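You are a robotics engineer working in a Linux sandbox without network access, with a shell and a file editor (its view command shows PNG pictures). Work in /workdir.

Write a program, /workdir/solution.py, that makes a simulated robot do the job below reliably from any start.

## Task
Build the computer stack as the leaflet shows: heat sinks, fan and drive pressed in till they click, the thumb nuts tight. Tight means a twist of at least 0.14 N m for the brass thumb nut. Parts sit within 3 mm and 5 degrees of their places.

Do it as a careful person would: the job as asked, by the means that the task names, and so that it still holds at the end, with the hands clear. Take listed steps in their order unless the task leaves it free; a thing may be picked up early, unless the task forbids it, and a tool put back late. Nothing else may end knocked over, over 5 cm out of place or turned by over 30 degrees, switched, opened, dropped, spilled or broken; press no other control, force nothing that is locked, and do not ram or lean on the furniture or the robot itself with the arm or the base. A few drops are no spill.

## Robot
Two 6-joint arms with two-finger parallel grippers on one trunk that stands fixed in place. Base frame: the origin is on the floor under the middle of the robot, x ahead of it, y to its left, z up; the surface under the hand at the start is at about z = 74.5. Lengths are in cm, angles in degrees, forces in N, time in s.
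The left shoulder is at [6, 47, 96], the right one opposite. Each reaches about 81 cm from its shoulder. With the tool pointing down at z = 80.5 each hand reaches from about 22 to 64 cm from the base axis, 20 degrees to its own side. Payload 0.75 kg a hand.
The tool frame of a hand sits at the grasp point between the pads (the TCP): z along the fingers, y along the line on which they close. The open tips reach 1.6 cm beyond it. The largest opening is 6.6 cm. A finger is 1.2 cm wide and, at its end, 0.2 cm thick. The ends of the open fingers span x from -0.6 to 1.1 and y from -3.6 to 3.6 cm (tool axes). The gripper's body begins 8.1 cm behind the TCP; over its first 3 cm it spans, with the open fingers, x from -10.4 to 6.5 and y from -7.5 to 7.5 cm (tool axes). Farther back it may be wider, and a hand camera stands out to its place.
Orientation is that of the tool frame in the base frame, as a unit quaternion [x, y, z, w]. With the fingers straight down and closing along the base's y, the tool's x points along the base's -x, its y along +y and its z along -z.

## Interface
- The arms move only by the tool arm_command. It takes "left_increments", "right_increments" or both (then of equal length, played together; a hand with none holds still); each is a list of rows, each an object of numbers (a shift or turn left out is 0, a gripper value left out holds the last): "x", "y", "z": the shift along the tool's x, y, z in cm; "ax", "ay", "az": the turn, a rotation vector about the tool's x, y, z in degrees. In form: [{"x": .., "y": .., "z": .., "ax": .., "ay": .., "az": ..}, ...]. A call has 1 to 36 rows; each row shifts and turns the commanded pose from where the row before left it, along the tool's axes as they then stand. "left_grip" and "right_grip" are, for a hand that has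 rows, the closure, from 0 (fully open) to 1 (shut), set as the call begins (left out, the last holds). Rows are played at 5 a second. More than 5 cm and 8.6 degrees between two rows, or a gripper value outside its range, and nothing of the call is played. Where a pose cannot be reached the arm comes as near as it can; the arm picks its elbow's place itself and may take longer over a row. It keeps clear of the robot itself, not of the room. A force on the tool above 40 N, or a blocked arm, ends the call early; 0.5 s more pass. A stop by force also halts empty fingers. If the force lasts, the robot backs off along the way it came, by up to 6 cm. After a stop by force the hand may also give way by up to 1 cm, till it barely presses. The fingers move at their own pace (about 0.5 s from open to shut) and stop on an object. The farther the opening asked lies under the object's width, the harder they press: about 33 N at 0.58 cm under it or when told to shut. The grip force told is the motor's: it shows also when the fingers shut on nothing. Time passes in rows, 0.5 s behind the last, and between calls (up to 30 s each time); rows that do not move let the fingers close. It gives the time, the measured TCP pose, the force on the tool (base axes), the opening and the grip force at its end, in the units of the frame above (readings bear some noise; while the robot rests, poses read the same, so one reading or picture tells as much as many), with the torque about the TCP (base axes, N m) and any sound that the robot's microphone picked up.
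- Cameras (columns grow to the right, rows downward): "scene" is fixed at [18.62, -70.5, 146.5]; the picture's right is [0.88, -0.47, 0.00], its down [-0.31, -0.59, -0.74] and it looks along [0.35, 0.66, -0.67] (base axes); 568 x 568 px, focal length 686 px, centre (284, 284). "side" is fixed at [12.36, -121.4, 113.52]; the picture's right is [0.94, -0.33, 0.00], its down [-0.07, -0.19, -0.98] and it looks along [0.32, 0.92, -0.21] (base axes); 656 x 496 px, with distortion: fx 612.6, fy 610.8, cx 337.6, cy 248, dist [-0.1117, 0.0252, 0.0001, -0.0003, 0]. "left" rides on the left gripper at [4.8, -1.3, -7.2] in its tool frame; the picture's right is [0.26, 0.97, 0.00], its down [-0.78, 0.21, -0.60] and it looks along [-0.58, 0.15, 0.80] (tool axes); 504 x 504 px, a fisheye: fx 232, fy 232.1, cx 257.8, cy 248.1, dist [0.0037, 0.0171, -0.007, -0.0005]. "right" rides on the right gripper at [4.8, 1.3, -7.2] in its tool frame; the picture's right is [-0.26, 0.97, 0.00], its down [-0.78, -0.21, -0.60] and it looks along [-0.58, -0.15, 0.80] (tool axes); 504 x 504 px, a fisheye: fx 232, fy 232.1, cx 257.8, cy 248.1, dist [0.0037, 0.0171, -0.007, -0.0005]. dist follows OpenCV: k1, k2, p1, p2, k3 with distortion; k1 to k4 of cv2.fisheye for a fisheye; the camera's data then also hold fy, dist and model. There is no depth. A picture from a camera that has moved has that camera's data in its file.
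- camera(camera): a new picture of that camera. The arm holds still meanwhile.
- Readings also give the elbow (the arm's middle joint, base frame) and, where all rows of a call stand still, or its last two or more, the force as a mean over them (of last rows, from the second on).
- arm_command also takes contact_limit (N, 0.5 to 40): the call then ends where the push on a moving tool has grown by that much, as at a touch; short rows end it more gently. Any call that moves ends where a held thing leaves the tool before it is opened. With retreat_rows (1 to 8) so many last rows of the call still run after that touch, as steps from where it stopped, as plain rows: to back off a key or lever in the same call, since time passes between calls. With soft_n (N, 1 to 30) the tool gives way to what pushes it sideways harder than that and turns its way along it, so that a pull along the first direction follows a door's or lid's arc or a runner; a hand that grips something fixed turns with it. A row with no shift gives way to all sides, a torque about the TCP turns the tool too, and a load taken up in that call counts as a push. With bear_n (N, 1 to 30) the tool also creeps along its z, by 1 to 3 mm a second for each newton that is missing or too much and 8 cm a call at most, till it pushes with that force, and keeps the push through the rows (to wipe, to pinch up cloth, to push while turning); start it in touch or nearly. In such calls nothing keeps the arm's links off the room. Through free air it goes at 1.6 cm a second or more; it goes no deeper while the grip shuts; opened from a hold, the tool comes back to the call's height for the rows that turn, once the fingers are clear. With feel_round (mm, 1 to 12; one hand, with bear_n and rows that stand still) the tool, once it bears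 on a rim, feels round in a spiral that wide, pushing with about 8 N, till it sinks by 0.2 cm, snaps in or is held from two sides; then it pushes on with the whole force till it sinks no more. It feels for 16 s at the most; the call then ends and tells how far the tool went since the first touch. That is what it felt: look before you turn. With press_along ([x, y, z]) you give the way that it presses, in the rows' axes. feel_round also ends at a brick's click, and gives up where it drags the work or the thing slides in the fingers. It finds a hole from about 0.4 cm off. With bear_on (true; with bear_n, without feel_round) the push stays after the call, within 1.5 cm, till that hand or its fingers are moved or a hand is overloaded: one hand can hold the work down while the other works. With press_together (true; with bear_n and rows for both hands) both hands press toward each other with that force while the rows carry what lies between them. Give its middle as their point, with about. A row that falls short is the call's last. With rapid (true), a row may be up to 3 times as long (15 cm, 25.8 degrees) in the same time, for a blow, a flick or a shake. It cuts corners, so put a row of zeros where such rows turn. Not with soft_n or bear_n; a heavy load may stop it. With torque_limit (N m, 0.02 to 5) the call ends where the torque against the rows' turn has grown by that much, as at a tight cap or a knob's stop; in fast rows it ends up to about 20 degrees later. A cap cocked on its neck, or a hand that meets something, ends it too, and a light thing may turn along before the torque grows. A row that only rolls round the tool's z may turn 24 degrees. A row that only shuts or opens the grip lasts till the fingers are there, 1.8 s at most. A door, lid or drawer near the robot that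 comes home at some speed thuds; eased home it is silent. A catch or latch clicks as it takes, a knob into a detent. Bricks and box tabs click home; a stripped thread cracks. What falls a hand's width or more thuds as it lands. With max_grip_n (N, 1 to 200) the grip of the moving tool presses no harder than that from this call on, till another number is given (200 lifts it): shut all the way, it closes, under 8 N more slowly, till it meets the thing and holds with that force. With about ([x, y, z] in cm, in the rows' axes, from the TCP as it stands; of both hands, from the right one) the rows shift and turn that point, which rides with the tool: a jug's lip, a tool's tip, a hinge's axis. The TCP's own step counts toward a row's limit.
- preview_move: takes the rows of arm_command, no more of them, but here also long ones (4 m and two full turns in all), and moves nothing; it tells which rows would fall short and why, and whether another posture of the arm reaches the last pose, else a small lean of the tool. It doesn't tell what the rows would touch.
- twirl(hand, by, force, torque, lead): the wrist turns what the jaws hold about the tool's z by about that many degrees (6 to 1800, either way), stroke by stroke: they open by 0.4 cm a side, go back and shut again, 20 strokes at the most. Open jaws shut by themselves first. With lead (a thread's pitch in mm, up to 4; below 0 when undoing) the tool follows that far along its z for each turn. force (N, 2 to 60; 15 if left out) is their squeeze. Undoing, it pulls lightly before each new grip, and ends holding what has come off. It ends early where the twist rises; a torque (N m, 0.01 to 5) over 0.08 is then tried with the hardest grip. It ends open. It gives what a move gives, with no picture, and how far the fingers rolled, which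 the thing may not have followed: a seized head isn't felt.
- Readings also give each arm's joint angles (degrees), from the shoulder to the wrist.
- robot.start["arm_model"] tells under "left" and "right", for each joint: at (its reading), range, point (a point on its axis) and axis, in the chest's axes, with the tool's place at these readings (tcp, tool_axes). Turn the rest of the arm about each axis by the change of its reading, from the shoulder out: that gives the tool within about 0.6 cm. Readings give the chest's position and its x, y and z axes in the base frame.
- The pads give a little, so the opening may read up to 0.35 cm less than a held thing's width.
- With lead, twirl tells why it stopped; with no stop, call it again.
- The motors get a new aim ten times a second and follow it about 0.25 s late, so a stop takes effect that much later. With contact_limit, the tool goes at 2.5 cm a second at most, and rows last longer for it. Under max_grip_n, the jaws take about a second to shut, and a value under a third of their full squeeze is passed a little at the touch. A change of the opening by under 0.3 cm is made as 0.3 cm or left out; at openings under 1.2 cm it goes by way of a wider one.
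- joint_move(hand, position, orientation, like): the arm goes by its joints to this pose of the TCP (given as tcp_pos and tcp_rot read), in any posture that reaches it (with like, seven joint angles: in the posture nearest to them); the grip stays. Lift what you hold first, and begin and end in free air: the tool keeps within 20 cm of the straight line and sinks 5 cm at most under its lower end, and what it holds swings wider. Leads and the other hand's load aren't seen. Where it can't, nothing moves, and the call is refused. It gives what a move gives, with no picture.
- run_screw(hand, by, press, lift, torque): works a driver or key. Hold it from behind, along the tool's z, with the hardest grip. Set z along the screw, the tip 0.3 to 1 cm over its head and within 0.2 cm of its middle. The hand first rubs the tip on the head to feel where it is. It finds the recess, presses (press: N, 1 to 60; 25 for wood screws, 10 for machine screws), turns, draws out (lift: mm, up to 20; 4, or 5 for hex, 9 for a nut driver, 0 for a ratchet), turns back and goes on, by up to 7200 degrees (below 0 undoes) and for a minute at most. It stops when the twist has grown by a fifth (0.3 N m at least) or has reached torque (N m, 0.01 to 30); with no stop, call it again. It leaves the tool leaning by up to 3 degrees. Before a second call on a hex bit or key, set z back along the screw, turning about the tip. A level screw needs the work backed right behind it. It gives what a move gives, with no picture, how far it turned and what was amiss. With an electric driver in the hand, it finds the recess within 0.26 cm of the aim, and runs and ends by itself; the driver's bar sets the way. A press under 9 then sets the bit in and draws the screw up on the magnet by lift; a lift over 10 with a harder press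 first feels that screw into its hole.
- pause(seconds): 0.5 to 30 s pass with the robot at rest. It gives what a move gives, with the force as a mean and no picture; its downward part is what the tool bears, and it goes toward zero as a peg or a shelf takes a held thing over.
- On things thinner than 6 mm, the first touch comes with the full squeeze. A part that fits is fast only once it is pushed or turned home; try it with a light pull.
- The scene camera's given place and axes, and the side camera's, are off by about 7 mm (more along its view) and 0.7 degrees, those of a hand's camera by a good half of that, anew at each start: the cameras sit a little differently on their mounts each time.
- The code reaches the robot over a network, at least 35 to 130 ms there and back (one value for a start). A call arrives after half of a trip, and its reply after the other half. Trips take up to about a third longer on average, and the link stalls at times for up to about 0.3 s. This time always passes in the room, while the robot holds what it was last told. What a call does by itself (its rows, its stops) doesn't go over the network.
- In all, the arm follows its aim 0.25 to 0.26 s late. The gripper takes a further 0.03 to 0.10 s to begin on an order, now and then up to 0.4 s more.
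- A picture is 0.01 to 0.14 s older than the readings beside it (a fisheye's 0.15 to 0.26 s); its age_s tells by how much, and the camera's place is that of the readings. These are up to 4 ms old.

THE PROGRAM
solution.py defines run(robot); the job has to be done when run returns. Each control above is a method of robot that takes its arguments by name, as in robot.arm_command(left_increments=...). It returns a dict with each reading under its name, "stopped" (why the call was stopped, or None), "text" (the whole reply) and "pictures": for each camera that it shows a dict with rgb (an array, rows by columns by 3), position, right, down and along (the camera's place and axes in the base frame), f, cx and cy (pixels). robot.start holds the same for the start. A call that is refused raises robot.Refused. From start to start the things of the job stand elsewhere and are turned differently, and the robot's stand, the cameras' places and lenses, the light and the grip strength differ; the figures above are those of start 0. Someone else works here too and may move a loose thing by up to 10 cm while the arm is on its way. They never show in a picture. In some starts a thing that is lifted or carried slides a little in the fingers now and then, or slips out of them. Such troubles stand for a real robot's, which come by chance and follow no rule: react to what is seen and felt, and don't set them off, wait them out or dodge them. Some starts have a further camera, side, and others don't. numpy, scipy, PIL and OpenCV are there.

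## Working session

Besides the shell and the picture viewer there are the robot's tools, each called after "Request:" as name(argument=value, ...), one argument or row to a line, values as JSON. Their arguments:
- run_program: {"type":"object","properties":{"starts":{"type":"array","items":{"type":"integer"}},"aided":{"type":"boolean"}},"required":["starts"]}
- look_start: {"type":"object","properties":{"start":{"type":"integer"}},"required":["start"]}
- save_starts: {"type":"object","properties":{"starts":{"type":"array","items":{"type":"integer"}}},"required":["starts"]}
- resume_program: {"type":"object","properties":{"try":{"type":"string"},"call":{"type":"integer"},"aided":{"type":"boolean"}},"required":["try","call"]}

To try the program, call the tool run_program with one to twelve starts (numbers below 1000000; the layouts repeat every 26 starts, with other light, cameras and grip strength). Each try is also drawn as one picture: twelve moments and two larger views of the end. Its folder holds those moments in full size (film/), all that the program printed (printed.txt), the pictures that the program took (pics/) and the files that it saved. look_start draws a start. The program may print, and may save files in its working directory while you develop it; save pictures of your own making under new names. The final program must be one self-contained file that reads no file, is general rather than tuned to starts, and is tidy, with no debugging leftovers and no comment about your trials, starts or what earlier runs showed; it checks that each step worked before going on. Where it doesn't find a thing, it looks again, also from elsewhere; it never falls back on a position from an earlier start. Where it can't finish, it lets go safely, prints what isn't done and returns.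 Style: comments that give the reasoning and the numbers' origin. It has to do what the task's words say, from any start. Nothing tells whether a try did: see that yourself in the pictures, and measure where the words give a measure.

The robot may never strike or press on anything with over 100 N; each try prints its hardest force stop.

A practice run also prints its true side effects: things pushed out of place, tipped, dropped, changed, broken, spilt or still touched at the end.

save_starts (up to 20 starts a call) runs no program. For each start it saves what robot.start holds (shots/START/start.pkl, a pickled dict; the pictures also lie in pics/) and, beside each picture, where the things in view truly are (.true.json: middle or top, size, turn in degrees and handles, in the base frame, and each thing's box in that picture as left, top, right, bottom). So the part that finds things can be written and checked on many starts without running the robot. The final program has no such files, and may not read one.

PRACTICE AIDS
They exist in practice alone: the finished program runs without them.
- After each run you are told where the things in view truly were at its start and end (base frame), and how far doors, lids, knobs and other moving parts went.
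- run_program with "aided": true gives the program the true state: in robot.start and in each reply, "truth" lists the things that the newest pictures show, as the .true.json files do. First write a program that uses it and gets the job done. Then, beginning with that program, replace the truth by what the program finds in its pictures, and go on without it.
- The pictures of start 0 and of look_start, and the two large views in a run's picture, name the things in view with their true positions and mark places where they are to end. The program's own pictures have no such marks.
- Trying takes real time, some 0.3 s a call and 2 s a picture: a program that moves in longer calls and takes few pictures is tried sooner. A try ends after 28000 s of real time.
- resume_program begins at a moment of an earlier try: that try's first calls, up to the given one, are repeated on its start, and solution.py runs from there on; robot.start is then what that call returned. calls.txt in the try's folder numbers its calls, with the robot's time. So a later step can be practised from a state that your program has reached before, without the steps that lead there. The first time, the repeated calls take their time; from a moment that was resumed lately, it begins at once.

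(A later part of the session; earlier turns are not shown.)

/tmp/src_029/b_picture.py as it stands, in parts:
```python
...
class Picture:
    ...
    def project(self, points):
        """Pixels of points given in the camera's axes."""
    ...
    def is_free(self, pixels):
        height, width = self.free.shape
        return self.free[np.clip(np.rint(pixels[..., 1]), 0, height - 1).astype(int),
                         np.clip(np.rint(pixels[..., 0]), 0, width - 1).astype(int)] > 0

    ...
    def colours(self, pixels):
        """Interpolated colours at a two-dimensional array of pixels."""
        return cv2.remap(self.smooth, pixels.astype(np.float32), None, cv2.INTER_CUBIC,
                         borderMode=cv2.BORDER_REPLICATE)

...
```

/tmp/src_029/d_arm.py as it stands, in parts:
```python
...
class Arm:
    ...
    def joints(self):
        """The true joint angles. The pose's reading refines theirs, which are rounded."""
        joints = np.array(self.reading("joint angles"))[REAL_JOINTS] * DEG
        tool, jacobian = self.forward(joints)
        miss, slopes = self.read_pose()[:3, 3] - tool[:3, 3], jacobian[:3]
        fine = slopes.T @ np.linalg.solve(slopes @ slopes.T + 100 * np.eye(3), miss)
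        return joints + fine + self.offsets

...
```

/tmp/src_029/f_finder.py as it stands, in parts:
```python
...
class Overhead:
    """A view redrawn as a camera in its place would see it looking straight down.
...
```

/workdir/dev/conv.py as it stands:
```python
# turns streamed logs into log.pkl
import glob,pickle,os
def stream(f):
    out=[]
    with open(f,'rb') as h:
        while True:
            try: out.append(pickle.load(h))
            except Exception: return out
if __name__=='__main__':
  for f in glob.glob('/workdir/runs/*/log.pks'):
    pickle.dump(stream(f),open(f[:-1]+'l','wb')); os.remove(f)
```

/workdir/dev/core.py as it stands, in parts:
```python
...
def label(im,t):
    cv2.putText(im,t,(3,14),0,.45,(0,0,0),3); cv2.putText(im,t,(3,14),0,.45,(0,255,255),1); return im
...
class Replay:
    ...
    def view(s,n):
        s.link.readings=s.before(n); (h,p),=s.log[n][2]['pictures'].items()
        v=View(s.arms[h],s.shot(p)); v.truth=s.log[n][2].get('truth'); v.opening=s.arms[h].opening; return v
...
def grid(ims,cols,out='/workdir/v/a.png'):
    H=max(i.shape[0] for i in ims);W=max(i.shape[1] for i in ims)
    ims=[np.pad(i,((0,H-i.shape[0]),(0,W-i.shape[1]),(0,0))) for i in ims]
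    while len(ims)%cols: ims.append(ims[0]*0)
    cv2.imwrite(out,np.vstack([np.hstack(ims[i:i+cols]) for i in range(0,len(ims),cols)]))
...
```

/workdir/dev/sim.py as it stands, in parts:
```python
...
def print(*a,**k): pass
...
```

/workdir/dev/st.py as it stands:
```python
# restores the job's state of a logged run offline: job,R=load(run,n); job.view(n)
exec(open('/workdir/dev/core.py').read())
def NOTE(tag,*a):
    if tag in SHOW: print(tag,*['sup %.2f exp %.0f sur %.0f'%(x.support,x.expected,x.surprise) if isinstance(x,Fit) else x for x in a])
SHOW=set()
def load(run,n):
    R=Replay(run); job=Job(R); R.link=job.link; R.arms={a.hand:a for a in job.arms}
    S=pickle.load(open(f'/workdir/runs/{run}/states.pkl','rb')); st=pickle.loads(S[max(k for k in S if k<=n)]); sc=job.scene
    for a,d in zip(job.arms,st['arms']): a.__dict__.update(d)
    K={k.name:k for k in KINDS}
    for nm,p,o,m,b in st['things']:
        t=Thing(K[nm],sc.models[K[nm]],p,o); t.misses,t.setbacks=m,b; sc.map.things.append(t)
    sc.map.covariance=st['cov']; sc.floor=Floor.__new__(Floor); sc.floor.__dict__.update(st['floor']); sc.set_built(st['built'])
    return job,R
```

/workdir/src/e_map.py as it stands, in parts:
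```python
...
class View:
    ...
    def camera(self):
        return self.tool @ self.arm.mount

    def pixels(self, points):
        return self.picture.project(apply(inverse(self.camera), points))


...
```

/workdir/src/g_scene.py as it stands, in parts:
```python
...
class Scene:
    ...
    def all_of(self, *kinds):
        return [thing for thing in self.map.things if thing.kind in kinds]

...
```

Request:
run_program(
  starts=[54,60,63,68,65,71,74,75,76,77,79],
  aided=true,
)

```text
start 54: the program ran to its end; ended at 1671 s after 1030 calls; force stops 0; side effects: none; picture: runs/033_start54/film.png
truly, at the start (base frame, cm): stack frame middle [51.7, 20.3, 78.2], turned -93.0 degrees; main board middle [37.6, 51.3, 75.4], turned -93.0 degrees; add-on board middle [51.7, 39.1, 76.2], turned -86.0 degrees; vented top panel middle [60.9, 39.7, 75.8], turned -86.0 degrees; long spacer middle [37.8, 25.7, 76.0], turned 84.0 degrees; short spacer middle [54.0, -14.7, 75.6], turned 126.0 degrees; long spacer middle [33.5, -9.0, 76.0], turned 88.0 degrees; short spacer middle [64.8, 18.6, 75.6], turned 104.0 degrees; long spacer middle [41.0, 14.5, 76.0], turned -14.0 degrees; short spacer middle [40.5, 10.6, 75.6], turned -132.0 degrees; long spacer middle [52.4, 2.0, 76.6], turned 66.0 degrees; short spacer middle [55.4, 0.0, 76.2], turned 89.0 degrees; large heat sink middle [42.4, 29.0, 75.3], turned -112.0 degrees; small heat sink middle [31.7, 10.7, 75.2], turned 72.0 degrees; small fan middle [30.4, 32.0, 75.1], turned -68.0 degrees; finned drive middle [61.6, 11.7, 75.1], turned 26.0 degrees
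truly, at the end (base frame, cm): stack frame middle [49.4, 21.0, 78.2], turned -119.0 degrees; main board middle [49.4, 21.0, 77.1], turned -120.0 degrees; add-on board middle [49.4, 21.0, 79.1], turned -120.0 degrees; vented top panel middle [49.4, 21.0, 81.1], turned -120.0 degrees; long spacer middle [50.2, 27.0, 77.1], turned 175.0 degrees; short spacer middle [44.7, 17.2, 79.8], turned 66.0 degrees; long spacer middle [54.0, 24.8, 77.1], turned -165.0 degrees; short spacer middle [54.1, 24.7, 79.8], turned 150.0 degrees; long spacer middle [44.8, 17.2, 77.1], turned -92.0 degrees; short spacer middle [50.3, 26.9, 79.8], turned 64.0 degrees; long spacer middle [48.6, 15.1, 77.1], turned -4.0 degrees; short spacer middle [48.5, 15.0, 79.8], turned 0.0 degrees; large heat sink middle [50.8, 21.4, 77.3], turned 150.0 degrees; small heat sink middle [48.0, 18.1, 77.2], turned 150.0 degrees; small fan middle [50.6, 23.0, 79.4], turned 60.0 degrees; finned drive middle [48.1, 18.7, 79.4], turned -120.0 degrees
long spacer: the long spacer isn't where it was
drive: the drive didn't click
thumb nut: the arm was stopped
thumb nut: the arm was stopped
thumb nut: the arm was stopped
thumb nut: the arm was stopped
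calls 1031 sim 1671 real 1678 cpu 172 mem 258

start 60: the program ran to its end; ended at 2058 s after 1190 calls; force stops 0; side effects: none; picture: runs/033_start60/film.png
truly, at the start (base frame, cm): stack frame middle [53.2, 4.9, 78.2], turned -80.0 degrees; main board middle [39.3, 7.9, 76.2], turned -86.0 degrees; add-on board middle [45.6, 24.3, 76.2], turned -93.0 degrees; vented top panel middle [54.8, 23.9, 75.8], turned -93.0 degrees; long spacer middle [45.3, 13.2, 76.0], turned -178.0 degrees; short spacer middle [38.3, -24.4, 75.6], turned -91.0 degrees; long spacer middle [55.7, -7.4, 76.0], turned 145.0 degrees; short spacer middle [28.8, 13.3, 75.6], turned -45.0 degrees; long spacer middle [48.9, -19.4, 76.6], turned 91.0 degrees; short spacer middle [57.0, -20.6, 75.6], turned 141.0 degrees; long spacer middle [44.0, 0.8, 76.0], turned 111.0 degrees; short spacer middle [49.1, -10.4, 75.6], turned -10.0 degrees; large heat sink middle [36.3, -0.3, 75.3], turned 116.0 degrees; small heat sink middle [45.1, -5.5, 75.2], turned -77.0 degrees; small fan middle [29.6, -13.7, 75.1], turned 176.0 degrees; finned drive middle [40.4, 13.6, 75.1], turned 65.0 degrees
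truly, at the end (base frame, cm): stack frame middle [42.1, 11.8, 78.2], turned -79.0 degrees; main board middle [42.1, 11.8, 77.1], turned -79.0 degrees; add-on board middle [42.0, 11.8, 79.1], turned -79.0 degrees; vented top panel middle [42.0, 11.8, 81.1], turned 101.0 degrees; long spacer middle [38.9, 16.8, 77.1], turned 59.0 degrees; short spacer middle [43.2, 17.7, 79.8], turned 52.0 degrees; long spacer middle [45.3, 6.7, 77.1], turned 157.0 degrees; short spacer middle [38.8, 16.8, 79.8], turned -144.0 degrees; long spacer middle [41.1, 5.9, 77.1], turned 72.0 degrees; short spacer middle [45.3, 6.7, 79.8], turned 145.0 degrees; long spacer middle [43.1, 17.7, 77.1], turned -118.0 degrees; short spacer middle [41.0, 5.9, 79.8], turned -27.0 degrees; large heat sink middle [42.8, 13.0, 77.3], turned -169.0 degrees; small heat sink middle [42.9, 8.7, 77.2], turned -79.0 degrees; small fan middle [41.6, 14.1, 79.4], turned -169.0 degrees; finned drive middle [42.5, 9.2, 79.4], turned 101.0 degrees
main board: the fingers missed the thumb nut
calls 1191 sim 2058 real 1986 cpu 318 mem 261

start 63: the program ran to its end; ended at 2105 s after 1206 calls; force stops 0; side effects: none; picture: runs/033_start63/film.png
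truly, at the start (base frame, cm): stack frame middle [43.3, 10.3, 78.2], turned -74.0 degrees; main board middle [25.0, 12.1, 76.7], turned -43.0 degrees; add-on board middle [38.0, 28.8, 76.2], turned -89.0 degrees; vented top panel middle [47.2, 29.0, 75.8], turned -89.0 degrees; long spacer middle [59.0, -3.6, 76.0], turned -115.0 degrees; short spacer middle [28.5, -1.1, 75.6], turned -167.0 degrees; long spacer middle [55.5, -2.0, 76.0], turned -134.0 degrees; short spacer middle [56.8, 6.4, 75.6], turned 0.0 degrees; long spacer middle [63.4, -8.9, 76.0], turned 20.0 degrees; short spacer middle [25.8, -19.1, 75.6], turned -150.0 degrees; long spacer middle [36.9, -22.9, 76.0], turned 73.0 degrees; short spacer middle [41.3, -3.4, 75.6], turned -99.0 degrees; large heat sink middle [30.4, -8.7, 75.3], turned 165.0 degrees; small heat sink middle [57.4, -25.3, 75.2], turned 75.0 degrees; small fan middle [26.8, 13.7, 75.1], turned -116.0 degrees; finned drive middle [58.2, 18.2, 75.1], turned 56.0 degrees
truly, at the end (base frame, cm): stack frame middle [40.1, 12.9, 78.2], turned -101.0 degrees; main board middle [40.1, 12.9, 77.1], turned -102.0 degrees; add-on board middle [40.1, 12.9, 79.1], turned -101.0 degrees; vented top panel middle [40.0, 12.9, 81.1], turned -102.0 degrees; long spacer middle [41.1, 7.0, 77.1], turned -125.0 degrees; short spacer middle [39.0, 18.8, 79.8], turned 19.0 degrees; long spacer middle [36.9, 7.8, 77.1], turned -176.0 degrees; short spacer middle [41.1, 6.9, 79.8], turned -55.0 degrees; long spacer middle [43.3, 17.9, 77.1], turned 114.0 degrees; short spacer middle [36.8, 7.9, 79.8], turned 153.0 degrees; long spacer middle [39.1, 18.8, 77.1], turned -102.0 degrees; short spacer middle [43.3, 18.0, 79.8], turned -4.0 degrees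; large heat sink middle [41.3, 13.7, 77.3], turned -102.0 degrees; small heat sink middle [39.7, 9.7, 77.2], turned -102.0 degrees; small fan middle [40.5, 15.1, 79.4], turned -11.0 degrees; finned drive middle [39.6, 10.2, 79.4], turned 79.0 degrees
small heat sink: the small heat sink isn't where it was
small heat sink: the small heat sink isn't where it was
calls 1207 sim 2105 real 1928 cpu 203 mem 272

start 68: the program ran to its end; ended at 1838 s after 1073 calls; force stops 0; side effects: none; picture: runs/033_start68/film.png
truly, at the start (base frame, cm): stack frame middle [57.1, 7.4, 78.2], turned -64.0 degrees; main board middle [40.3, 17.4, 75.4], turned -146.0 degrees; add-on board middle [45.8, 32.3, 76.2], turned -83.0 degrees; vented top panel middle [54.9, 33.4, 75.8], turned -83.0 degrees; long spacer middle [48.4, -3.8, 76.0], turned 60.0 degrees; short spacer middle [34.4, -7.3, 75.6], turned -136.0 degrees; long spacer middle [40.7, -28.2, 76.0], turned 154.0 degrees; short spacer middle [39.2, 3.0, 75.6], turned 131.0 degrees; long spacer middle [59.6, -28.1, 76.0], turned 61.0 degrees; short spacer middle [63.2, -23.1, 75.6], turned -172.0 degrees; long spacer middle [57.8, -18.0, 76.0], turned 7.0 degrees; short spacer middle [60.5, -14.0, 75.6], turned 32.0 degrees; large heat sink middle [42.4, -22.6, 75.3], turned -156.0 degrees; small heat sink middle [30.6, 0.9, 75.2], turned -43.0 degrees; small fan middle [28.9, 16.3, 75.1], turned -163.0 degrees; finned drive middle [36.8, 22.6, 75.1], turned -117.0 degrees
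truly, at the end (base frame, cm): stack frame middle [41.8, 11.7, 78.2], turned -68.0 degrees; main board middle [41.8, 11.8, 77.1], turned -68.0 degrees; add-on board middle [41.8, 11.8, 79.1], turned -69.0 degrees; vented top panel middle [41.8, 11.7, 81.1], turned -69.0 degrees; long spacer middle [45.9, 7.4, 77.1], turned 71.0 degrees; short spacer middle [41.9, 5.7, 79.8], turned -144.0 degrees; long spacer middle [37.7, 16.1, 77.1], turned 27.0 degrees; short spacer middle [37.7, 16.1, 79.8], turned -59.0 degrees; long spacer middle [41.9, 5.7, 77.1], turned 83.0 degrees; short spacer middle [45.9, 7.3, 79.8], turned -153.0 degrees; long spacer middle [41.7, 17.7, 77.1], turned 178.0 degrees; short spacer middle [41.8, 17.7, 79.8], turned -128.0 degrees; large heat sink middle [42.4, 13.1, 77.3], turned -68.0 degrees; small heat sink middle [43.2, 8.9, 77.2], turned -158.0 degrees; small fan middle [40.9, 13.9, 79.4], turned 111.0 degrees; finned drive middle [42.8, 9.2, 79.4], turned 111.0 degrees
calls 1074 sim 1838 real 1796 cpu 212 mem 261

start 65: the program ran to its end; ended at 1883 s after 1105 calls; force stops 0; side effects: none; picture: runs/033_start65/film.png
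truly, at the start (base frame, cm): stack frame middle [50.1, 7.3, 78.2], turned 82.0 degrees; main board middle [33.5, 17.7, 75.4], turned -91.0 degrees; add-on board middle [41.6, 30.5, 76.2], turned -99.0 degrees; vented top panel middle [50.7, 29.0, 75.8], turned -99.0 degrees; long spacer middle [49.6, -15.6, 76.6], turned 110.0 degrees; short spacer middle [66.5, -10.9, 75.6], turned -65.0 degrees; long spacer middle [29.2, -22.2, 76.0], turned 30.0 degrees; short spacer middle [42.7, -9.3, 75.6], turned 112.0 degrees; long spacer middle [40.6, -13.2, 76.0], turned -73.0 degrees; short spacer middle [34.6, -19.5, 75.6], turned 115.0 degrees; long spacer middle [58.5, 3.3, 76.0], turned -133.0 degrees; short spacer middle [37.0, -24.7, 75.6], turned 178.0 degrees; large heat sink middle [62.3, -9.1, 75.3], turned -7.0 degrees; small heat sink middle [57.6, -4.5, 75.2], turned 132.0 degrees; small fan middle [64.8, 7.5, 75.1], turned -74.0 degrees; finned drive middle [43.2, 19.0, 75.1], turned 88.0 degrees
truly, at the end (base frame, cm): stack frame middle [42.3, 9.6, 78.2], turned 21.0 degrees; main board middle [42.2, 9.5, 77.1], turned 21.0 degrees; add-on board middle [42.2, 9.5, 79.1], turned 21.0 degrees; vented top panel middle [42.2, 9.6, 81.1], turned -159.0 degrees; long spacer middle [48.2, 9.6, 77.1], turned 179.0 degrees; short spacer middle [46.6, 13.6, 79.8], turned 47.0 degrees; long spacer middle [36.2, 9.5, 77.1], turned -96.0 degrees; short spacer middle [48.2, 9.5, 79.8], turned 150.0 degrees; long spacer middle [37.8, 5.5, 77.1], turned -149.0 degrees; short spacer middle [37.9, 5.5, 79.8], turned 53.0 degrees; long spacer middle [46.7, 13.6, 77.1], turned -38.0 degrees; short spacer middle [36.2, 9.6, 79.8], turned 90.0 degrees; large heat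 sink middle [40.9, 10.1, 77.3], turned 21.0 degrees; small heat sink middle [45.1, 10.9, 77.2], turned 21.0 degrees; small fan middle [40.1, 8.7, 79.4], turned -159.0 degrees; finned drive middle [44.8, 10.5, 79.4], turned -159.0 degrees
large heat sink: the large heat sink isn't where it was
calls 1106 sim 1883 real 1796 cpu 212 mem 263

start 71: the program ran to its end; ended at 1734 s after 1009 calls; force stops 0; side effects: none; picture: runs/033_start71/film.png
truly, at the start (base frame, cm): stack frame middle [41.2, 17.3, 78.2], turned -127.0 degrees; main board middle [47.8, 30.4, 76.4], turned -2.0 degrees; add-on board middle [40.0, 43.5, 76.2], turned -85.0 degrees; vented top panel middle [49.2, 44.4, 75.8], turned -85.0 degrees; long spacer middle [48.9, -3.6, 76.6], turned 79.0 degrees; short spacer middle [54.7, -7.2, 75.2], turned -81.0 degrees; long spacer middle [38.9, -5.0, 76.0], turned -164.0 degrees; short spacer middle [32.7, -13.4, 75.6], turned -136.0 degrees; long spacer middle [56.9, -11.9, 76.0], turned -126.0 degrees; short spacer middle [56.0, 16.3, 75.6], turned -80.0 degrees; long spacer middle [37.2, -0.1, 76.0], turned 83.0 degrees; short spacer middle [55.0, 21.8, 75.6], turned 91.0 degrees; large heat sink middle [33.1, 29.1, 75.3], turned 30.0 degrees; small heat sink middle [28.9, -13.8, 75.2], turned -48.0 degrees; small fan middle [55.5, 29.5, 75.1], turned 44.0 degrees; finned drive middle [45.5, 31.6, 75.1], turned -79.0 degrees
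truly, at the end (base frame, cm): stack frame middle [39.9, 18.7, 78.2], turned -158.0 degrees; main board middle [39.9, 18.7, 77.1], turned -158.0 degrees; add-on board middle [39.9, 18.7, 79.1], turned -158.0 degrees; vented top panel middle [39.8, 18.7, 81.1], turned -158.0 degrees; long spacer middle [45.9, 18.8, 77.1], turned 148.0 degrees; short spacer middle [35.5, 14.5, 79.8], turned 98.0 degrees; long spacer middle [33.8, 18.6, 77.1], turned 72.0 degrees; short spacer middle [45.8, 18.8, 79.8], turned -82.0 degrees; long spacer middle [35.5, 14.6, 77.1], turned 166.0 degrees; short spacer middle [33.8, 18.6, 79.8], turned 2.0 degrees; long spacer middle [44.2, 22.8, 77.1], turned 122.0 degrees; short spacer middle [44.2, 22.8, 79.8], turned 131.0 degrees; large heat sink middle [41.2, 18.2, 77.3], turned 112.0 degrees; small heat sink middle [37.0, 17.3, 77.2], turned 22.0 degrees; small fan middle [42.0, 19.6, 79.4], turned -158.0 degrees; finned drive middle [37.4, 17.7, 79.4], turned -158.0 degrees
calls 1010 sim 1734 real 1664 cpu 170 mem 269

start 74: the program ran to its end; ended at 617 s after 350 calls; force stops 0; side effects: none; picture: runs/033_start74/film.png
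truly, at the start (base frame, cm): stack frame middle [52.5, 15.8, 78.2], turned -114.0 degrees; main board middle [39.0, 43.2, 76.2], turned 97.0 degrees; add-on board middle [50.7, 37.6, 76.2], turned -94.0 degrees; vented top panel middle [59.9, 36.9, 75.8], turned -94.0 degrees; long spacer middle [41.3, -24.5, 76.0], turned 154.0 degrees; short spacer middle [28.6, 5.3, 75.6], turned 75.0 degrees; long spacer middle [47.2, -5.3, 76.6], turned 41.0 degrees; short spacer middle [33.8, -25.8, 75.6], turned 26.0 degrees; long spacer middle [49.0, 4.1, 76.0], turned 75.0 degrees; short spacer middle [63.9, 2.2, 75.6], turned -162.0 degrees; long spacer middle [40.5, -21.2, 76.0], turned 78.0 degrees; short spacer middle [63.4, -14.2, 75.6], turned 143.0 degrees; large heat sink middle [40.0, 26.6, 75.3], turned -40.0 degrees; small heat sink middle [39.2, -5.5, 75.2], turned -126.0 degrees; small fan middle [41.2, 8.4, 75.1], turned 53.0 degrees; finned drive middle [59.6, 0.2, 75.1], turned -17.0 degrees
truly, at the end (base frame, cm): stack frame middle [49.0, 21.1, 78.2], turned -141.0 degrees; main board middle [49.0, 21.0, 77.1], turned -141.0 degrees; add-on board middle [50.7, 37.6, 76.2], turned -94.0 degrees; vented top panel middle [59.9, 36.9, 75.8], turned -94.0 degrees; long spacer middle [52.0, 26.3, 77.1], turned -63.0 degrees; short spacer middle [28.6, 5.3, 75.6], turned 75.0 degrees; long spacer middle [48.7, -4.5, 75.8], turned -158.0 degrees; short spacer middle [33.8, -25.8, 75.6], turned 26.0 degrees; long spacer middle [54.7, 22.8, 77.1], turned 174.0 degrees; short spacer middle [63.9, 2.2, 75.6], turned -162.0 degrees; long spacer middle [43.3, 19.3, 77.1], turned 12.0 degrees; short spacer middle [63.4, -14.2, 75.6], turned 143.0 degrees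; large heat sink middle [50.4, 20.8, 77.3], turned 39.0 degrees; small heat sink middle [46.6, 18.8, 77.2], turned -51.0 degrees; small fan middle [41.2, 8.4, 75.1], turned 53.0 degrees; finned drive middle [59.6, 0.2, 75.1], turned -17.0 degrees
main board: the main board slipped out of the fingers
small heat sink: the small heat sink isn't where it was
long spacer: the fingers missed the long spacer
long spacer: the long spacer isn't where it was
long spacer: the fingers missed the long spacer
long spacer: the fingers missed the long spacer
long spacer: the fingers missed the long spacer
long spacer: the fingers missed the long spacer
long spacer: the fingers missed the long spacer
long spacer: the fingers missed the long spacer
not done: long spacer, add-on board, fan, drive, short spacer, short spacer, short spacer, short spacer, top panel, thumb nut, thumb nut, thumb nut, thumb nut
calls 351 sim 617 real 599 cpu 89 mem 261

start 75: the program ran to its end; ended at 1683 s after 1015 calls; force stops 0; side effects: none; picture: runs/033_start75/film.png
truly, at the start (base frame, cm): stack frame middle [40.3, 18.9, 78.2], turned 80.0 degrees; main board middle [38.0, 35.0, 76.6], turned -91.0 degrees; add-on board middle [46.8, 40.8, 76.2], turned -75.0 degrees; vented top panel middle [55.7, 43.2, 75.8], turned -75.0 degrees; long spacer middle [57.0, 9.1, 76.0], turned 40.0 degrees; short spacer middle [53.0, 25.9, 75.6], turned 66.0 degrees; long spacer middle [32.4, 7.0, 76.0], turned 46.0 degrees; short spacer middle [49.1, -9.2, 76.2], turned 19.0 degrees; long spacer middle [48.3, -18.8, 76.0], turned 67.0 degrees; short spacer middle [29.6, -2.4, 75.6], turned 66.0 degrees; long spacer middle [53.2, 0.6, 76.0], turned -117.0 degrees; short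 spacer middle [57.1, -8.3, 75.6], turned 114.0 degrees; large heat sink middle [49.1, 10.8, 75.3], turned 79.0 degrees; small heat sink middle [33.0, -12.6, 75.2], turned 69.0 degrees; small fan middle [34.4, -7.7, 75.1], turned 167.0 degrees; finned drive middle [28.1, -12.6, 75.1], turned -75.0 degrees
truly, at the end (base frame, cm): stack frame middle [38.8, 19.9, 78.2], turned 59.0 degrees; main board middle [38.8, 19.9, 77.1], turned 59.0 degrees; add-on board middle [38.7, 20.0, 79.1], turned 59.0 degrees; vented top panel middle [38.8, 20.0, 81.1], turned -121.0 degrees; long spacer middle [34.0, 16.3, 77.1], turned -81.0 degrees; short spacer middle [37.8, 14.0, 79.8], turned -121.0 degrees; long spacer middle [37.9, 14.0, 77.1], turned -30.0 degrees; short spacer middle [34.0, 16.3, 79.8], turned -40.0 degrees; long spacer middle [43.5, 23.6, 77.1], turned 172.0 degrees; short spacer middle [43.5, 23.6, 79.8], turned -173.0 degrees; long spacer middle [39.8, 25.8, 77.1], turned 2.0 degrees; short spacer middle [39.8, 25.8, 79.8], turned -95.0 degrees; large heat sink middle [37.4, 19.6, 77.3], turned 149.0 degrees; small heat sink middle [40.3, 22.8, 77.2], turned 59.0 degrees; small fan middle [37.6, 18.0, 79.4], turned 149.0 degrees; finned drive middle [40.1, 22.3, 79.4], turned 59.0 degrees
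calls 1016 sim 1683 real 1581 cpu 147 mem 266

start 76: the program ran to its end; ended at 1790 s after 1005 calls; force stops 0; side effects: none; picture: runs/033_start76/film.png
truly, at the start (base frame, cm): stack frame middle [49.5, 10.0, 78.2], turned -90.0 degrees; main board middle [35.7, 41.1, 75.4], turned 129.0 degrees; add-on board middle [48.4, 29.1, 76.2], turned -80.0 degrees; vented top panel middle [57.5, 30.6, 75.8], turned -80.0 degrees; long spacer middle [43.0, -2.5, 76.0], turned -110.0 degrees; short spacer middle [54.0, -23.7, 75.6], turned 112.0 degrees; long spacer middle [38.7, -10.7, 76.0], turned -15.0 degrees; short spacer middle [33.1, -19.3, 75.6], turned 94.0 degrees; long spacer middle [60.9, 9.6, 76.0], turned -85.0 degrees; short spacer middle [58.8, -11.6, 75.6], turned 150.0 degrees; long spacer middle [58.6, -20.0, 76.0], turned 36.0 degrees; short spacer middle [59.8, 3.5, 75.6], turned 107.0 degrees; large heat sink middle [31.1, 10.4, 75.3], turned -9.0 degrees; small heat sink middle [47.6, -1.2, 75.2], turned 111.0 degrees; small fan middle [61.8, 16.9, 75.1], turned -177.0 degrees; finned drive middle [36.5, 4.0, 75.1], turned 159.0 degrees
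truly, at the end (base frame, cm): stack frame middle [43.2, 13.2, 78.2], turned -143.0 degrees; main board middle [43.2, 13.2, 77.1], turned -143.0 degrees; add-on board middle [43.2, 13.2, 79.1], turned -143.0 degrees; vented top panel middle [43.1, 13.2, 81.1], turned -143.0 degrees; long spacer middle [37.4, 11.6, 77.1], turned 153.0 degrees; short spacer middle [37.4, 11.7, 79.8], turned 30.0 degrees; long spacer middle [49.0, 14.8, 77.1], turned 51.0 degrees; short spacer middle [46.4, 18.3, 79.8], turned -101.0 degrees; long spacer middle [40.0, 8.1, 77.1], turned 161.0 degrees; short spacer middle [49.0, 14.8, 79.8], turned -126.0 degrees; long spacer middle [46.4, 18.3, 77.1], turned 175.0 degrees; short spacer middle [40.0, 8.1, 79.8], turned -7.0 degrees; large heat sink middle [44.6, 13.0, 77.3], turned -143.0 degrees; small heat sink middle [40.7, 11.1, 77.2], turned -143.0 degrees; small fan middle [45.1, 14.6, 79.4], turned -143.0 degrees; finned drive middle [41.1, 11.6, 79.4], turned -143.0 degrees
drive: the drive isn't where it was
calls 1006 sim 1790 real 1669 cpu 199 mem 259

start 77: the program ran to its end; ended at 676 s after 380 calls; force stops 0; side effects: none; picture: runs/033_start77/film.png
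truly, at the start (base frame, cm): stack frame middle [54.4, 6.5, 78.2], turned -68.0 degrees; main board middle [36.0, 23.7, 76.3], turned -59.0 degrees; add-on board middle [47.3, 27.5, 76.2], turned -92.0 degrees; vented top panel middle [56.5, 27.1, 75.8], turned -92.0 degrees; long spacer middle [39.6, 6.1, 76.0], turned -170.0 degrees; short spacer middle [63.3, -10.3, 75.6], turned -105.0 degrees; long spacer middle [61.8, -15.9, 76.0], turned -144.0 degrees; short spacer middle [34.0, -25.7, 75.6], turned -100.0 degrees; long spacer middle [40.0, 9.7, 76.0], turned -165.0 degrees; short spacer middle [39.6, 14.3, 75.6], turned -79.0 degrees; long spacer middle [51.4, -28.7, 76.0], turned 106.0 degrees; short spacer middle [40.0, -5.1, 75.6], turned -129.0 degrees; large heat sink middle [37.9, -21.0, 75.3], turned 59.0 degrees; small heat sink middle [49.8, -6.1, 75.2], turned 147.0 degrees; small fan middle [36.7, 40.3, 75.1], turned -62.0 degrees; finned drive middle [31.9, -0.7, 75.1], turned 179.0 degrees
truly, at the end (base frame, cm): stack frame middle [38.1, 11.3, 78.2], turned -30.0 degrees; main board middle [38.0, 11.3, 77.1], turned -30.0 degrees; add-on board middle [38.0, 11.4, 79.1], turned -30.0 degrees; vented top panel middle [56.5, 27.1, 75.8], turned -92.0 degrees; long spacer middle [41.8, 6.6, 77.1], turned -46.0 degrees; short spacer middle [63.3, -10.3, 75.6], turned -105.0 degrees; long spacer middle [44.0, 10.4, 77.1], turned -59.0 degrees; short spacer middle [34.0, -25.7, 75.6], turned -100.0 degrees; long spacer middle [32.1, 12.2, 77.1], turned 117.0 degrees; short spacer middle [31.1, 36.1, 75.6], turned -52.0 degrees; long spacer middle [34.3, 16.0, 77.1], turned -47.0 degrees; short spacer middle [40.0, -5.1, 75.6], turned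 -129.0 degrees; large heat sink middle [37.7, 12.7, 77.3], turned 60.0 degrees; small heat sink middle [40.9, 9.9, 77.2], turned 60.0 degrees; small fan middle [36.7, 40.3, 75.1], turned -62.0 degrees; finned drive middle [31.9, -0.7, 75.1], turned 179.0 degrees
fan: the fan can't be reached
fan: the fan can't be reached
fan: the fan can't be reached
fan: the fan can't be reached
fan: the fan can't be reached
fan: the fan can't be reached
fan: the fan can't be reached
fan: the fan can't be reached
not done: fan, drive, short spacer, short spacer, short spacer, short spacer, top panel, thumb nut, thumb nut, thumb nut, thumb nut
calls 381 sim 676 real 708 cpu 125 mem 258

start 79: the program ran to its end; ended at 1865 s after 1121 calls; force stops 0; side effects: none; picture: runs/033_start79/film.png
truly, at the start (base frame, cm): stack frame middle [55.5, 2.7, 78.2], turned -175.0 degrees; main board middle [34.6, 43.7, 75.4], turned -116.0 degrees; add-on board middle [44.1, 34.5, 76.2], turned -95.0 degrees; vented top panel middle [53.2, 33.7, 75.8], turned -95.0 degrees; long spacer middle [40.8, -2.9, 76.0], turned 63.0 degrees; short spacer middle [64.0, 15.5, 75.6], turned -106.0 degrees; long spacer middle [54.3, 11.1, 76.0], turned -15.0 degrees; short spacer middle [53.4, 19.4, 75.6], turned 18.0 degrees; long spacer middle [44.9, -24.5, 76.0], turned 119.0 degrees; short spacer middle [41.5, -10.3, 75.6], turned 100.0 degrees; long spacer middle [65.9, -6.1, 76.0], turned 126.0 degrees; short spacer middle [31.1, 7.3, 75.6], turned -48.0 degrees; large heat sink middle [39.5, 20.2, 75.3], turned -93.0 degrees; small heat sink middle [58.4, -13.6, 75.2], turned -94.0 degrees; small fan middle [43.2, 8.2, 75.1], turned -119.0 degrees; finned drive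 middle [33.0, 18.8, 75.1], turned 22.0 degrees
truly, at the end (base frame, cm): stack frame middle [39.6, 11.5, 78.2], turned 102.0 degrees; main board middle [39.6, 11.4, 77.1], turned 102.0 degrees; add-on board middle [39.6, 11.4, 79.1], turned 101.0 degrees; vented top panel middle [39.6, 11.5, 81.1], turned -79.0 degrees; long spacer middle [40.6, 17.4, 77.1], turned -145.0 degrees; short spacer middle [36.4, 16.5, 79.8], turned 27.0 degrees; long spacer middle [38.6, 5.6, 77.1], turned 131.0 degrees; short spacer middle [42.9, 6.5, 79.8], turned -18.0 degrees; long spacer middle [42.8, 6.4, 77.1], turned 145.0 degrees; short spacer middle [38.6, 5.5, 79.8], turned 66.0 degrees; long spacer middle [36.3, 16.5, 77.1], turned 51.0 degrees; short spacer middle [40.7, 17.4, 79.8], turned 65.0 degrees; large heat sink middle [38.9, 10.2, 77.3], turned -168.0 degrees; small heat sink middle [38.8, 14.5, 77.2], turned -169.0 degrees; small fan middle [40.0, 9.1, 79.4], turned -169.0 degrees; finned drive middle [39.1, 14.1, 79.4], turned -79.0 degrees
small heat sink: the small heat sink isn't where it was
long spacer: the long spacer has slid in the fingers
long spacer: the long spacer has slid in the fingers
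thumb nut: the thumb nut slipped out of the fingers
thumb nut: the thumb nut has slid in the fingers
calls 1122 sim 1865 real 1767 cpu 220 mem 260
```

```bash
cd /workdir && python dev/conv.py >/dev/null 2>&1; grep -v " move " runs/033_start74/notes.txt | awk '$1>=268 && $1<=312' | cut -c1-150 | grep -v "track.*True"; echo; grep -v " move " runs/033_start77/notes.txt | tail -14 | cut -c1-150;  grep -E "prepare|rest" runs/033_start77/notes.txt | cut -c1-150
```

```text
270 t491 check long spacer sup 0.76 exp 42 sur 3 [-0.09  0.02 -0.21][0.1 0.6 0. ]
270 t491 step 6
273 t501 nudged long spacer sup 0.82 exp 70 sur 4 [0.39 0.91 0.04][-0.2  0.1 -0.3]
273 t501 grasp right long spacer [48.17 -4.72 76.05] 7.21 8.01
278 t509 closed 2.60 1.40 [0. 0. 0.][0. 0. 0.] False
281 t513 trouble the fingers missed the long spacer
283 t515 track long spacer sup 0.10 exp 70 sur 9 False
283 t515 trouble the long spacer isn't where it was
285 t518 track long spacer sup 0.17 exp 70 sur 0 False
285 t518 new long spacer sup 0.76 exp 66 sur 2 0.84 -7.73 [49.06 -5.51 75.09]
289 t533 nudged drive sup 0.89 exp 71 sur 1 [ 0.21 -0.17 -0.04][-0.  -0.   0.7]
289 t533 grasp left long spacer [48.23 -4.18 75.4 ] 11.15 30.00
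294 t540 closed 2.57 1.40 [0. 0. 0.][0. 0. 0.] False
297 t544 trouble the fingers missed the long spacer
299 t546 grasp left long spacer [48.23 -4.2  75.4 ] 11.15 30.00
304 t552 closed 2.57 1.40 [0. 0. 0.][0. 0. 0.] False
307 t557 trouble the fingers missed the long spacer
309 t558 nudged long spacer sup 0.80 exp 58 sur 4 [ 0.   -1.12  0.12][ 0.1  0.2 -0. ]
309 t558 grasp left long spacer [49.22 -3.66 75.39] 11.16 30.00

373 t655 gap add-on board -0.05 0.50
378 t660 track frame sup 0.74 exp 739 sur 7 True
378 t660 track drive sup 0.78 exp 95 sur 1 True
378 t660 check add-on board sup 0.77 exp 349 sur 1 [-0.02  0.06 -0.07][-0.6  0.1  0.1]
378 t660 step 8
378 t660 trouble the fan can't be reached
378 t660 trouble the fan can't be reached
378 t660 trouble the fan can't be reached
378 t660 trouble the fan can't be reached
378 t660 trouble the fan can't be reached
378 t660 trouble the fan can't be reached
378 t660 trouble the fan can't be reached
378 t660 trouble the fan can't be reached
378 t660 step 8
34 t73 prepare (array([-20.  ,   0.14,   0.  ]), np.float64(28.103233600231967)) ['long spacer', 'long spacer', 'short spacer', 'long spacer', 'long s
45 t100 rest left long spacer [29.5 20.5 74.5] 0.38
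51 t108 prepare (array([-20.  ,   0.11,   0.  ]), np.float64(22.15029455841594)) ['long spacer', 'short spacer', 'long spacer'] False 13.12
61 t127 rest left long spacer [31.  31.  74.5] 0.03
67 t135 prepare (array([-20.  ,   0.11,   0.  ]), np.float64(16.121901979182404)) ['short spacer'] False 13.10
77 t154 rest left short spacer [32.5 35.5 74.5] 0.71
83 t163 prepare (array([-20.  ,   0.11,   0.  ]), np.float64(10.142642110649485)) [] False 13.10
94 t192 prepare (array([-11.97,   0.78,   0.  ]), np.float64(6.121986807736417)) [] False 6.40
105 t218 prepare (array([-2.77,  1.16,  0.  ]), np.float64(1.5610270345993595)) [] False 0.48
116 t239 prepare None [] False -2.10
148 t289 rest right large heat sink [29.5  5.5 74.5] 1.30
193 t360 rest right small heat sink [29.5  5.5 74.5] 0.07
286 t507 rest right long spacer [29.5  5.5 74.5] 0.02
325 t580 rest right long spacer [29.5  5.5 74.5] 0.03
```

```bash
cd /workdir && grep -B6 "trouble" runs/033_start54/notes.txt | cut -c1-170 | tail -44
```

```text
159 t280 move left [ 0.02  0.09 -0.22] 0.00 [0.6, -0.6, 2.1] 6.55
160 t280 track frame sup 0.74 exp 388 sur 2 True
160 t280 track drive sup 0.63 exp 54 sur 2 True
160 t280 track long spacer sup 0.38 exp 70 sur 2 False
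160 t280 track short spacer sup 0.90 exp 34 sur 2 True
160 t280 track thumb nut sup 0.78 exp 25 sur 2 True
160 t280 trouble the long spacer isn't where it was
--
348 t555 move left [0.16 0.03 0.51] 36 [-1.9, 3.0, 36.3] 0.00
348 t555 gap press [0.16 0.03 0.11] 36 [-1.9, 3.0, 36.3]
349 t557 move left [-0.08  0.12 -0.23] 0.00 [0.7, -0.2, -6.0] 0.00
350 t557 track frame sup 0.64 exp 664 sur 5 True
350 t557 track short spacer sup 0.73 exp 60 sur 0 True
350 t557 check drive sup 0.74 exp 38 sur 4 [ 0.12 -0.27 -0.09][-0.1  0.2  0.6]
350 t557 trouble the drive didn't click
--
639 t1016 move left [ 0.05 -0.01  0.03] 0.00 [0.1, 0.3, -6.2] 2.85
642 t1018 track frame sup 0.84 exp 292 sur 1 True
642 t1018 check thumb nut sup 0.76 exp 30 sur 2 [-0.03  0.01 -0.21][ 0.1 -0.  -0. ]
642 t1018 step 16
643 t1024 move left [ 0.22 -0.22  1.47] 0.00 [0.3, -1.0, 3.2] 6.55
644 t1026 move left [-0.35  0.51 -1.26] 0.00 [0.4, -1.2, -6.0] 6.55
645 t1026 trouble the arm was stopped
646 t1029 move left [ 0.28 -0.08  1.56] 0.00 [0.9, -1.4, 3.6] 6.55
647 t1030 move left [-0.32  0.44 -1.21] 0.00 [3.3, -5.2, -4.6] 6.55
648 t1031 trouble the arm was stopped
649 t1033 move left [0.13 0.02 1.43] 0.00 [2.2, -2.1, 3.6] 6.55
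650 t1035 move left [-0.28  0.14 -1.17] 0.00 [1.0, -1.0, -5.0] 6.55
651 t1036 trouble the arm was stopped
652 t1038 move left [ 0.22 -0.19  1.38] 0.00 [1.8, -2.2, 3.1] 6.55
653 t1040 move left [-0.36  0.45 -1.01] 0.00 [1.4, -2.7, -5.7] 6.55
654 t1041 trouble the arm was stopped
```

```bash
cd /workdir && python - <<'E'
import pickle,numpy as np
np.set_printoptions(precision=2,suppress=True,linewidth=200)
f=open('runs/033_start54/joints.pkl','rb'); D=180/np.pi
log=pickle.load(open('runs/033_start54/log.pkl','rb'))
while True:
    try: r=pickle.load(f)
    except EOFError: break
    n,hand,want,got,direction,lev,bias,push,learn,done=r
    if 634<=n<=660: print(n,hand,(want*D).round(1),'miss',((got-want)*D).round(2),'dir',direction.round(1),'bias',(bias*D).round(2),log[n][2]['left_tcp_pos'])
print([ (n,log[n][0]) for n in range(636,660)])
E
```

```text
637 left [ 23.4  33.   85.6   0.1  61.5 115.8] miss [ 0.04  0.   -0.07 -0.02  0.12 -0.  ] dir [-0. -0.  0.  0. -0. -0.] bias [-0.19 -0.96 -1.1   0.24  1.73 -0.71] [49.31, 28.2, 83.51]
639 left [ 23.4  31.3  84.4   0.   64.5 115.8] miss [-0.03  0.12 -0.27  0.03  0.25 -0.2 ] dir [ 0.4 -1.  -1.  -0.1  1.  -0.8] bias [-0.19 -0.96 -1.1   0.24  1.73 -0.71] [49.37, 28.19, 85.48]
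643 left [ 53.4  52.8  56.1   0.   71.  113.1] miss [-0.09 -0.49 -1.98  0.13  2.38 -0.68] dir [ 0.  1.  1.  0. -1. -0.] bias [-0.19 -0.96 -1.1   0.24  1.73 -0.71] [39.25, 2.26, 80.96]
644 left [ 53.3  48.7  49.6   0.2  81.6 112.4] miss [-0.08 -0.06  2.57  0.18 -1.42 -0.12] dir [ 0.  -1.  -1.  -0.   1.   0.1] bias [-0.19 -0.96 -1.1   0.24  1.73 -0.71] [38.91, 2.76, 85.59]
646 left [ 53.4  52.8  56.1   0.   71.  113.1] miss [-0.22 -0.93 -1.31  0.12  1.96 -0.68] dir [ 0.8  1.   1.  -1.  -1.   1. ] bias [-0.19 -0.96 -1.1   0.24  1.73 -0.71] [39.31, 2.4, 81.05]
647 left [ 53.2  48.3  50.4   0.2  81.  112.4] miss [-0.01  0.26  1.86  0.   -0.9  -0.02] dir [ 0.  -1.  -1.  -0.   1.   0.1] bias [-0.19 -0.96 -1.1   0.24  1.73 -0.71] [39.0, 2.83, 85.64]
649 left [ 53.4  52.8  56.1   0.   71.  113.1] miss [-0.23 -1.27 -0.39  0.31  1.4  -0.68] dir [ 0.9  1.   1.  -0.8 -1.   1. ] bias [-0.19 -0.96 -1.1   0.24  1.73 -0.71] [39.16, 2.51, 80.93]
650 left [ 53.2  47.8  51.4   0.3  80.6 112.5] miss [ 0.21  1.04  0.31 -0.18 -0.08  0.25] dir [ 0.  -1.  -1.  -0.1  1.   0.3] bias [-0.19 -0.96 -1.1   0.24  1.73 -0.71] [38.89, 2.64, 85.68]
652 left [ 53.4  52.8  56.1   0.   71.  113.1] miss [-0.08 -0.47 -1.84  0.03  2.25 -0.58] dir [ 0.3  1.   1.  -0.8 -1.   1. ] bias [-0.19 -0.96 -1.1   0.24  1.73 -0.71] [39.25, 2.3, 80.88]
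653 left [ 53.3  48.6  49.7   0.1  81.5 112.5] miss [-0.01 -0.28  2.48  0.1  -1.33 -0.01] dir [ 0.  -1.  -1.  -0.   1.   0.1] bias [-0.19 -0.96 -1.1   0.24  1.73 -0.71] [38.91, 2.73, 85.84]
655 left [ 53.4  52.8  56.1   0.   71.  113.1] miss [-0.15 -1.25 -0.07 -0.06  1.31 -0.48] dir [ 0.6  1.   1.  -0.8 -1.   1. ] bias [-0.19 -0.96 -1.1   0.24  1.73 -0.71] [39.11, 2.65, 80.75]
657 left [ 53.4  51.8  55.7   0.   72.5 113.1] miss [-0.18 -0.17  0.15  0.13  0.48 -0.48] dir [ 0.6  0.7 -1.   0.3  0.7  1. ] bias [-0.14 -0.66 -1.08  0.26  1.43 -0.57] [39.01, 2.73, 80.84]
658 left [ 53.4  54.5  56.6   0.   68.8 113.1] miss [-0.18 -0.6  -0.55  0.13  0.87 -0.47] dir [ 0.7  1.   1.  -0.6 -1.   1. ] bias [-0.03 -0.56 -1.17  0.18  1.14 -0.28] [39.23, 2.43, 78.45]
659 left [ 53.4  55.6  56.7   0.   67.7 113.1] miss [-0.04 -0.1  -0.23  0.11  0.3   0.03] dir [ 0.7  1.   1.  -0.6 -1.   1. ] bias [ 0.08 -0.21 -0.83  0.1   0.62  0.  ] [39.05, 2.46, 76.71]
660 left [ 53.4  55.8  56.7   0.   67.5 113.1] miss [-0.06  0.05 -0.68  0.1   0.65  0.03] dir [ 0.2  0.9  0.8 -0.5 -1.  -0.1] bias [ 0.08 -0.21 -0.83  0.1   0.62  0.  ] [39.11, 2.41, 76.58]
[(636, 'arm_command'), (637, 'arm_command'), (638, 'arm_command'), (639, 'arm_command'), (640, 'joint_move'), (641, 'arm_command'), (642, 'camera'), (643, 'arm_command'), (644, 'arm_command'), (645, 'joint_move'), (646, 'arm_command'), (647, 'arm_command'), (648, 'joint_move'), (649, 'arm_command'), (650, 'arm_command'), (651, 'joint_move'), (652, 'arm_command'), (653, 'arm_command'), (654, 'joint_move'), (655, 'arm_command'), (656, 'camera'), (657, 'arm_command'), (658, 'arm_command'), (659, 'arm_command')]
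```

```bash
cd /workdir && grep -E "long spacer" runs/033_start74/notes.txt | grep -E " new | nudged |grasp" | cut -c1-150 | head -20; cat > /tmp/d6.py <<'E'
exec(open('/workdir/dev/st.py').read())
job,R=load('033_start74',270); sc=job.scene
for t in sc.all_of(LONG_SPACER): print(t.middle,t.on_table)
ims=[]
for n in [n for n,h in R.cams if h=='right' and n<32]+[273,283]:
    v=R.view(n); 
    p=np.array([47.6,-5,75.5])
    px=v.pixels(p)
    if not(20<px[0]<480 and 20<px[1]<480) or not v.picture.is_free(px[None])[0]: continue
    oh=Overhead(v,sc.floor); c=oh.pixels(p); r=int(8*oh.scale)
    src=v.picture.project(np.dstack([np.indices((600,600),np.float32)[::-1].transpose(1,2,0)-300,np.full((600,600),-210,np.float32)])@oh.camera[:3,:3].astype(np.float32))
    rgb=v.picture.colours(src).astype(np.uint8)[...,::-1].copy(); b=rgb.copy(); b[oh.bare]=b[oh.bare]//2+(0,100,0)
    crop=lambda im: cv2.resize(cv2.getRectSubPix(im.astype(np.uint8),(2*r,2*r),tuple(map(float,c))),(260,260))
    ims.append(label(np.vstack([crop(rgb),crop(b)]),str(n)))
grid(ims,5)
E
python /tmp/d6.py
```

```text
32 t50 new long spacer sup 0.56 exp 70 sur 0 0.83 0.14 [47.24  4.75 74.48]
32 t50 new long spacer sup 0.45 exp 66 sur 11 0.57 21.13 [41.94 31.85 75.55]
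32 t50 new long spacer sup 0.52 exp 66 sur 9 0.60 9.11 [56.99 37.05 75.22]
32 t50 new long spacer sup 0.39 exp 66 sur 5 0.51 26.44 [57.27 38.42 75.3 ]
32 t50 new long spacer sup 0.76 exp 70 sur 1 0.81 20.44 [49.77 -3.8  74.31]
32 t50 new long spacer sup 0.55 exp 70 sur 1 0.60 25.88 [54.55 36.08 75.11]
32 t50 new long spacer sup 0.44 exp 70 sur 1 0.67 24.58 [54.61 41.25 75.12]
32 t50 new long spacer sup 0.66 exp 70 sur 1 0.76 -68.38 [ 43.27 -24.    74.46]
32 t50 new long spacer sup 0.72 exp 70 sur 1 0.76 -69.27 [ 42.31 -20.59  74.47]
32 t50 new long spacer sup 0.47 exp 34 sur 0 0.58 -38.77 [ 41.86 -21.26  74.51]
32 t50 new long spacer sup 0.51 exp 70 sur 1 0.68 47.86 [ 77.45 -20.12  74.33]
32 t50 new long spacer sup 0.47 exp 70 sur 2 0.59 -132.02 [58.69 31.34 75.04]
58 t148 new long spacer sup 0.39 exp 67 sur 4 0.63 16.45 [47.31 36.61 75.39]
168 t328 grasp right long spacer [ 42.24 -24.27  75.99] 6.36 0.08
185 t358 grasp left long spacer [29.37 -3.29 75.99] 0.00 0.08
215 t402 grasp right long spacer [ 41.4  -20.85  76.  ] 6.36 0.15
223 t412 new long spacer sup 0.16 exp 56 sur 1 0.55 41.25 [31.58 -8.75 75.08]
232 t430 grasp left long spacer [29.36 -3.58 75.99] 0.00 0.09
252 t464 nudged long spacer sup 0.80 exp 70 sur 3 [-0.31 -1.01  0.03][ 0.  -0.   0.1]
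252 t464 grasp left long spacer [49.72  4.77 76.  ] 6.86 8.13
[47.78 -5.61 76.03] True
```

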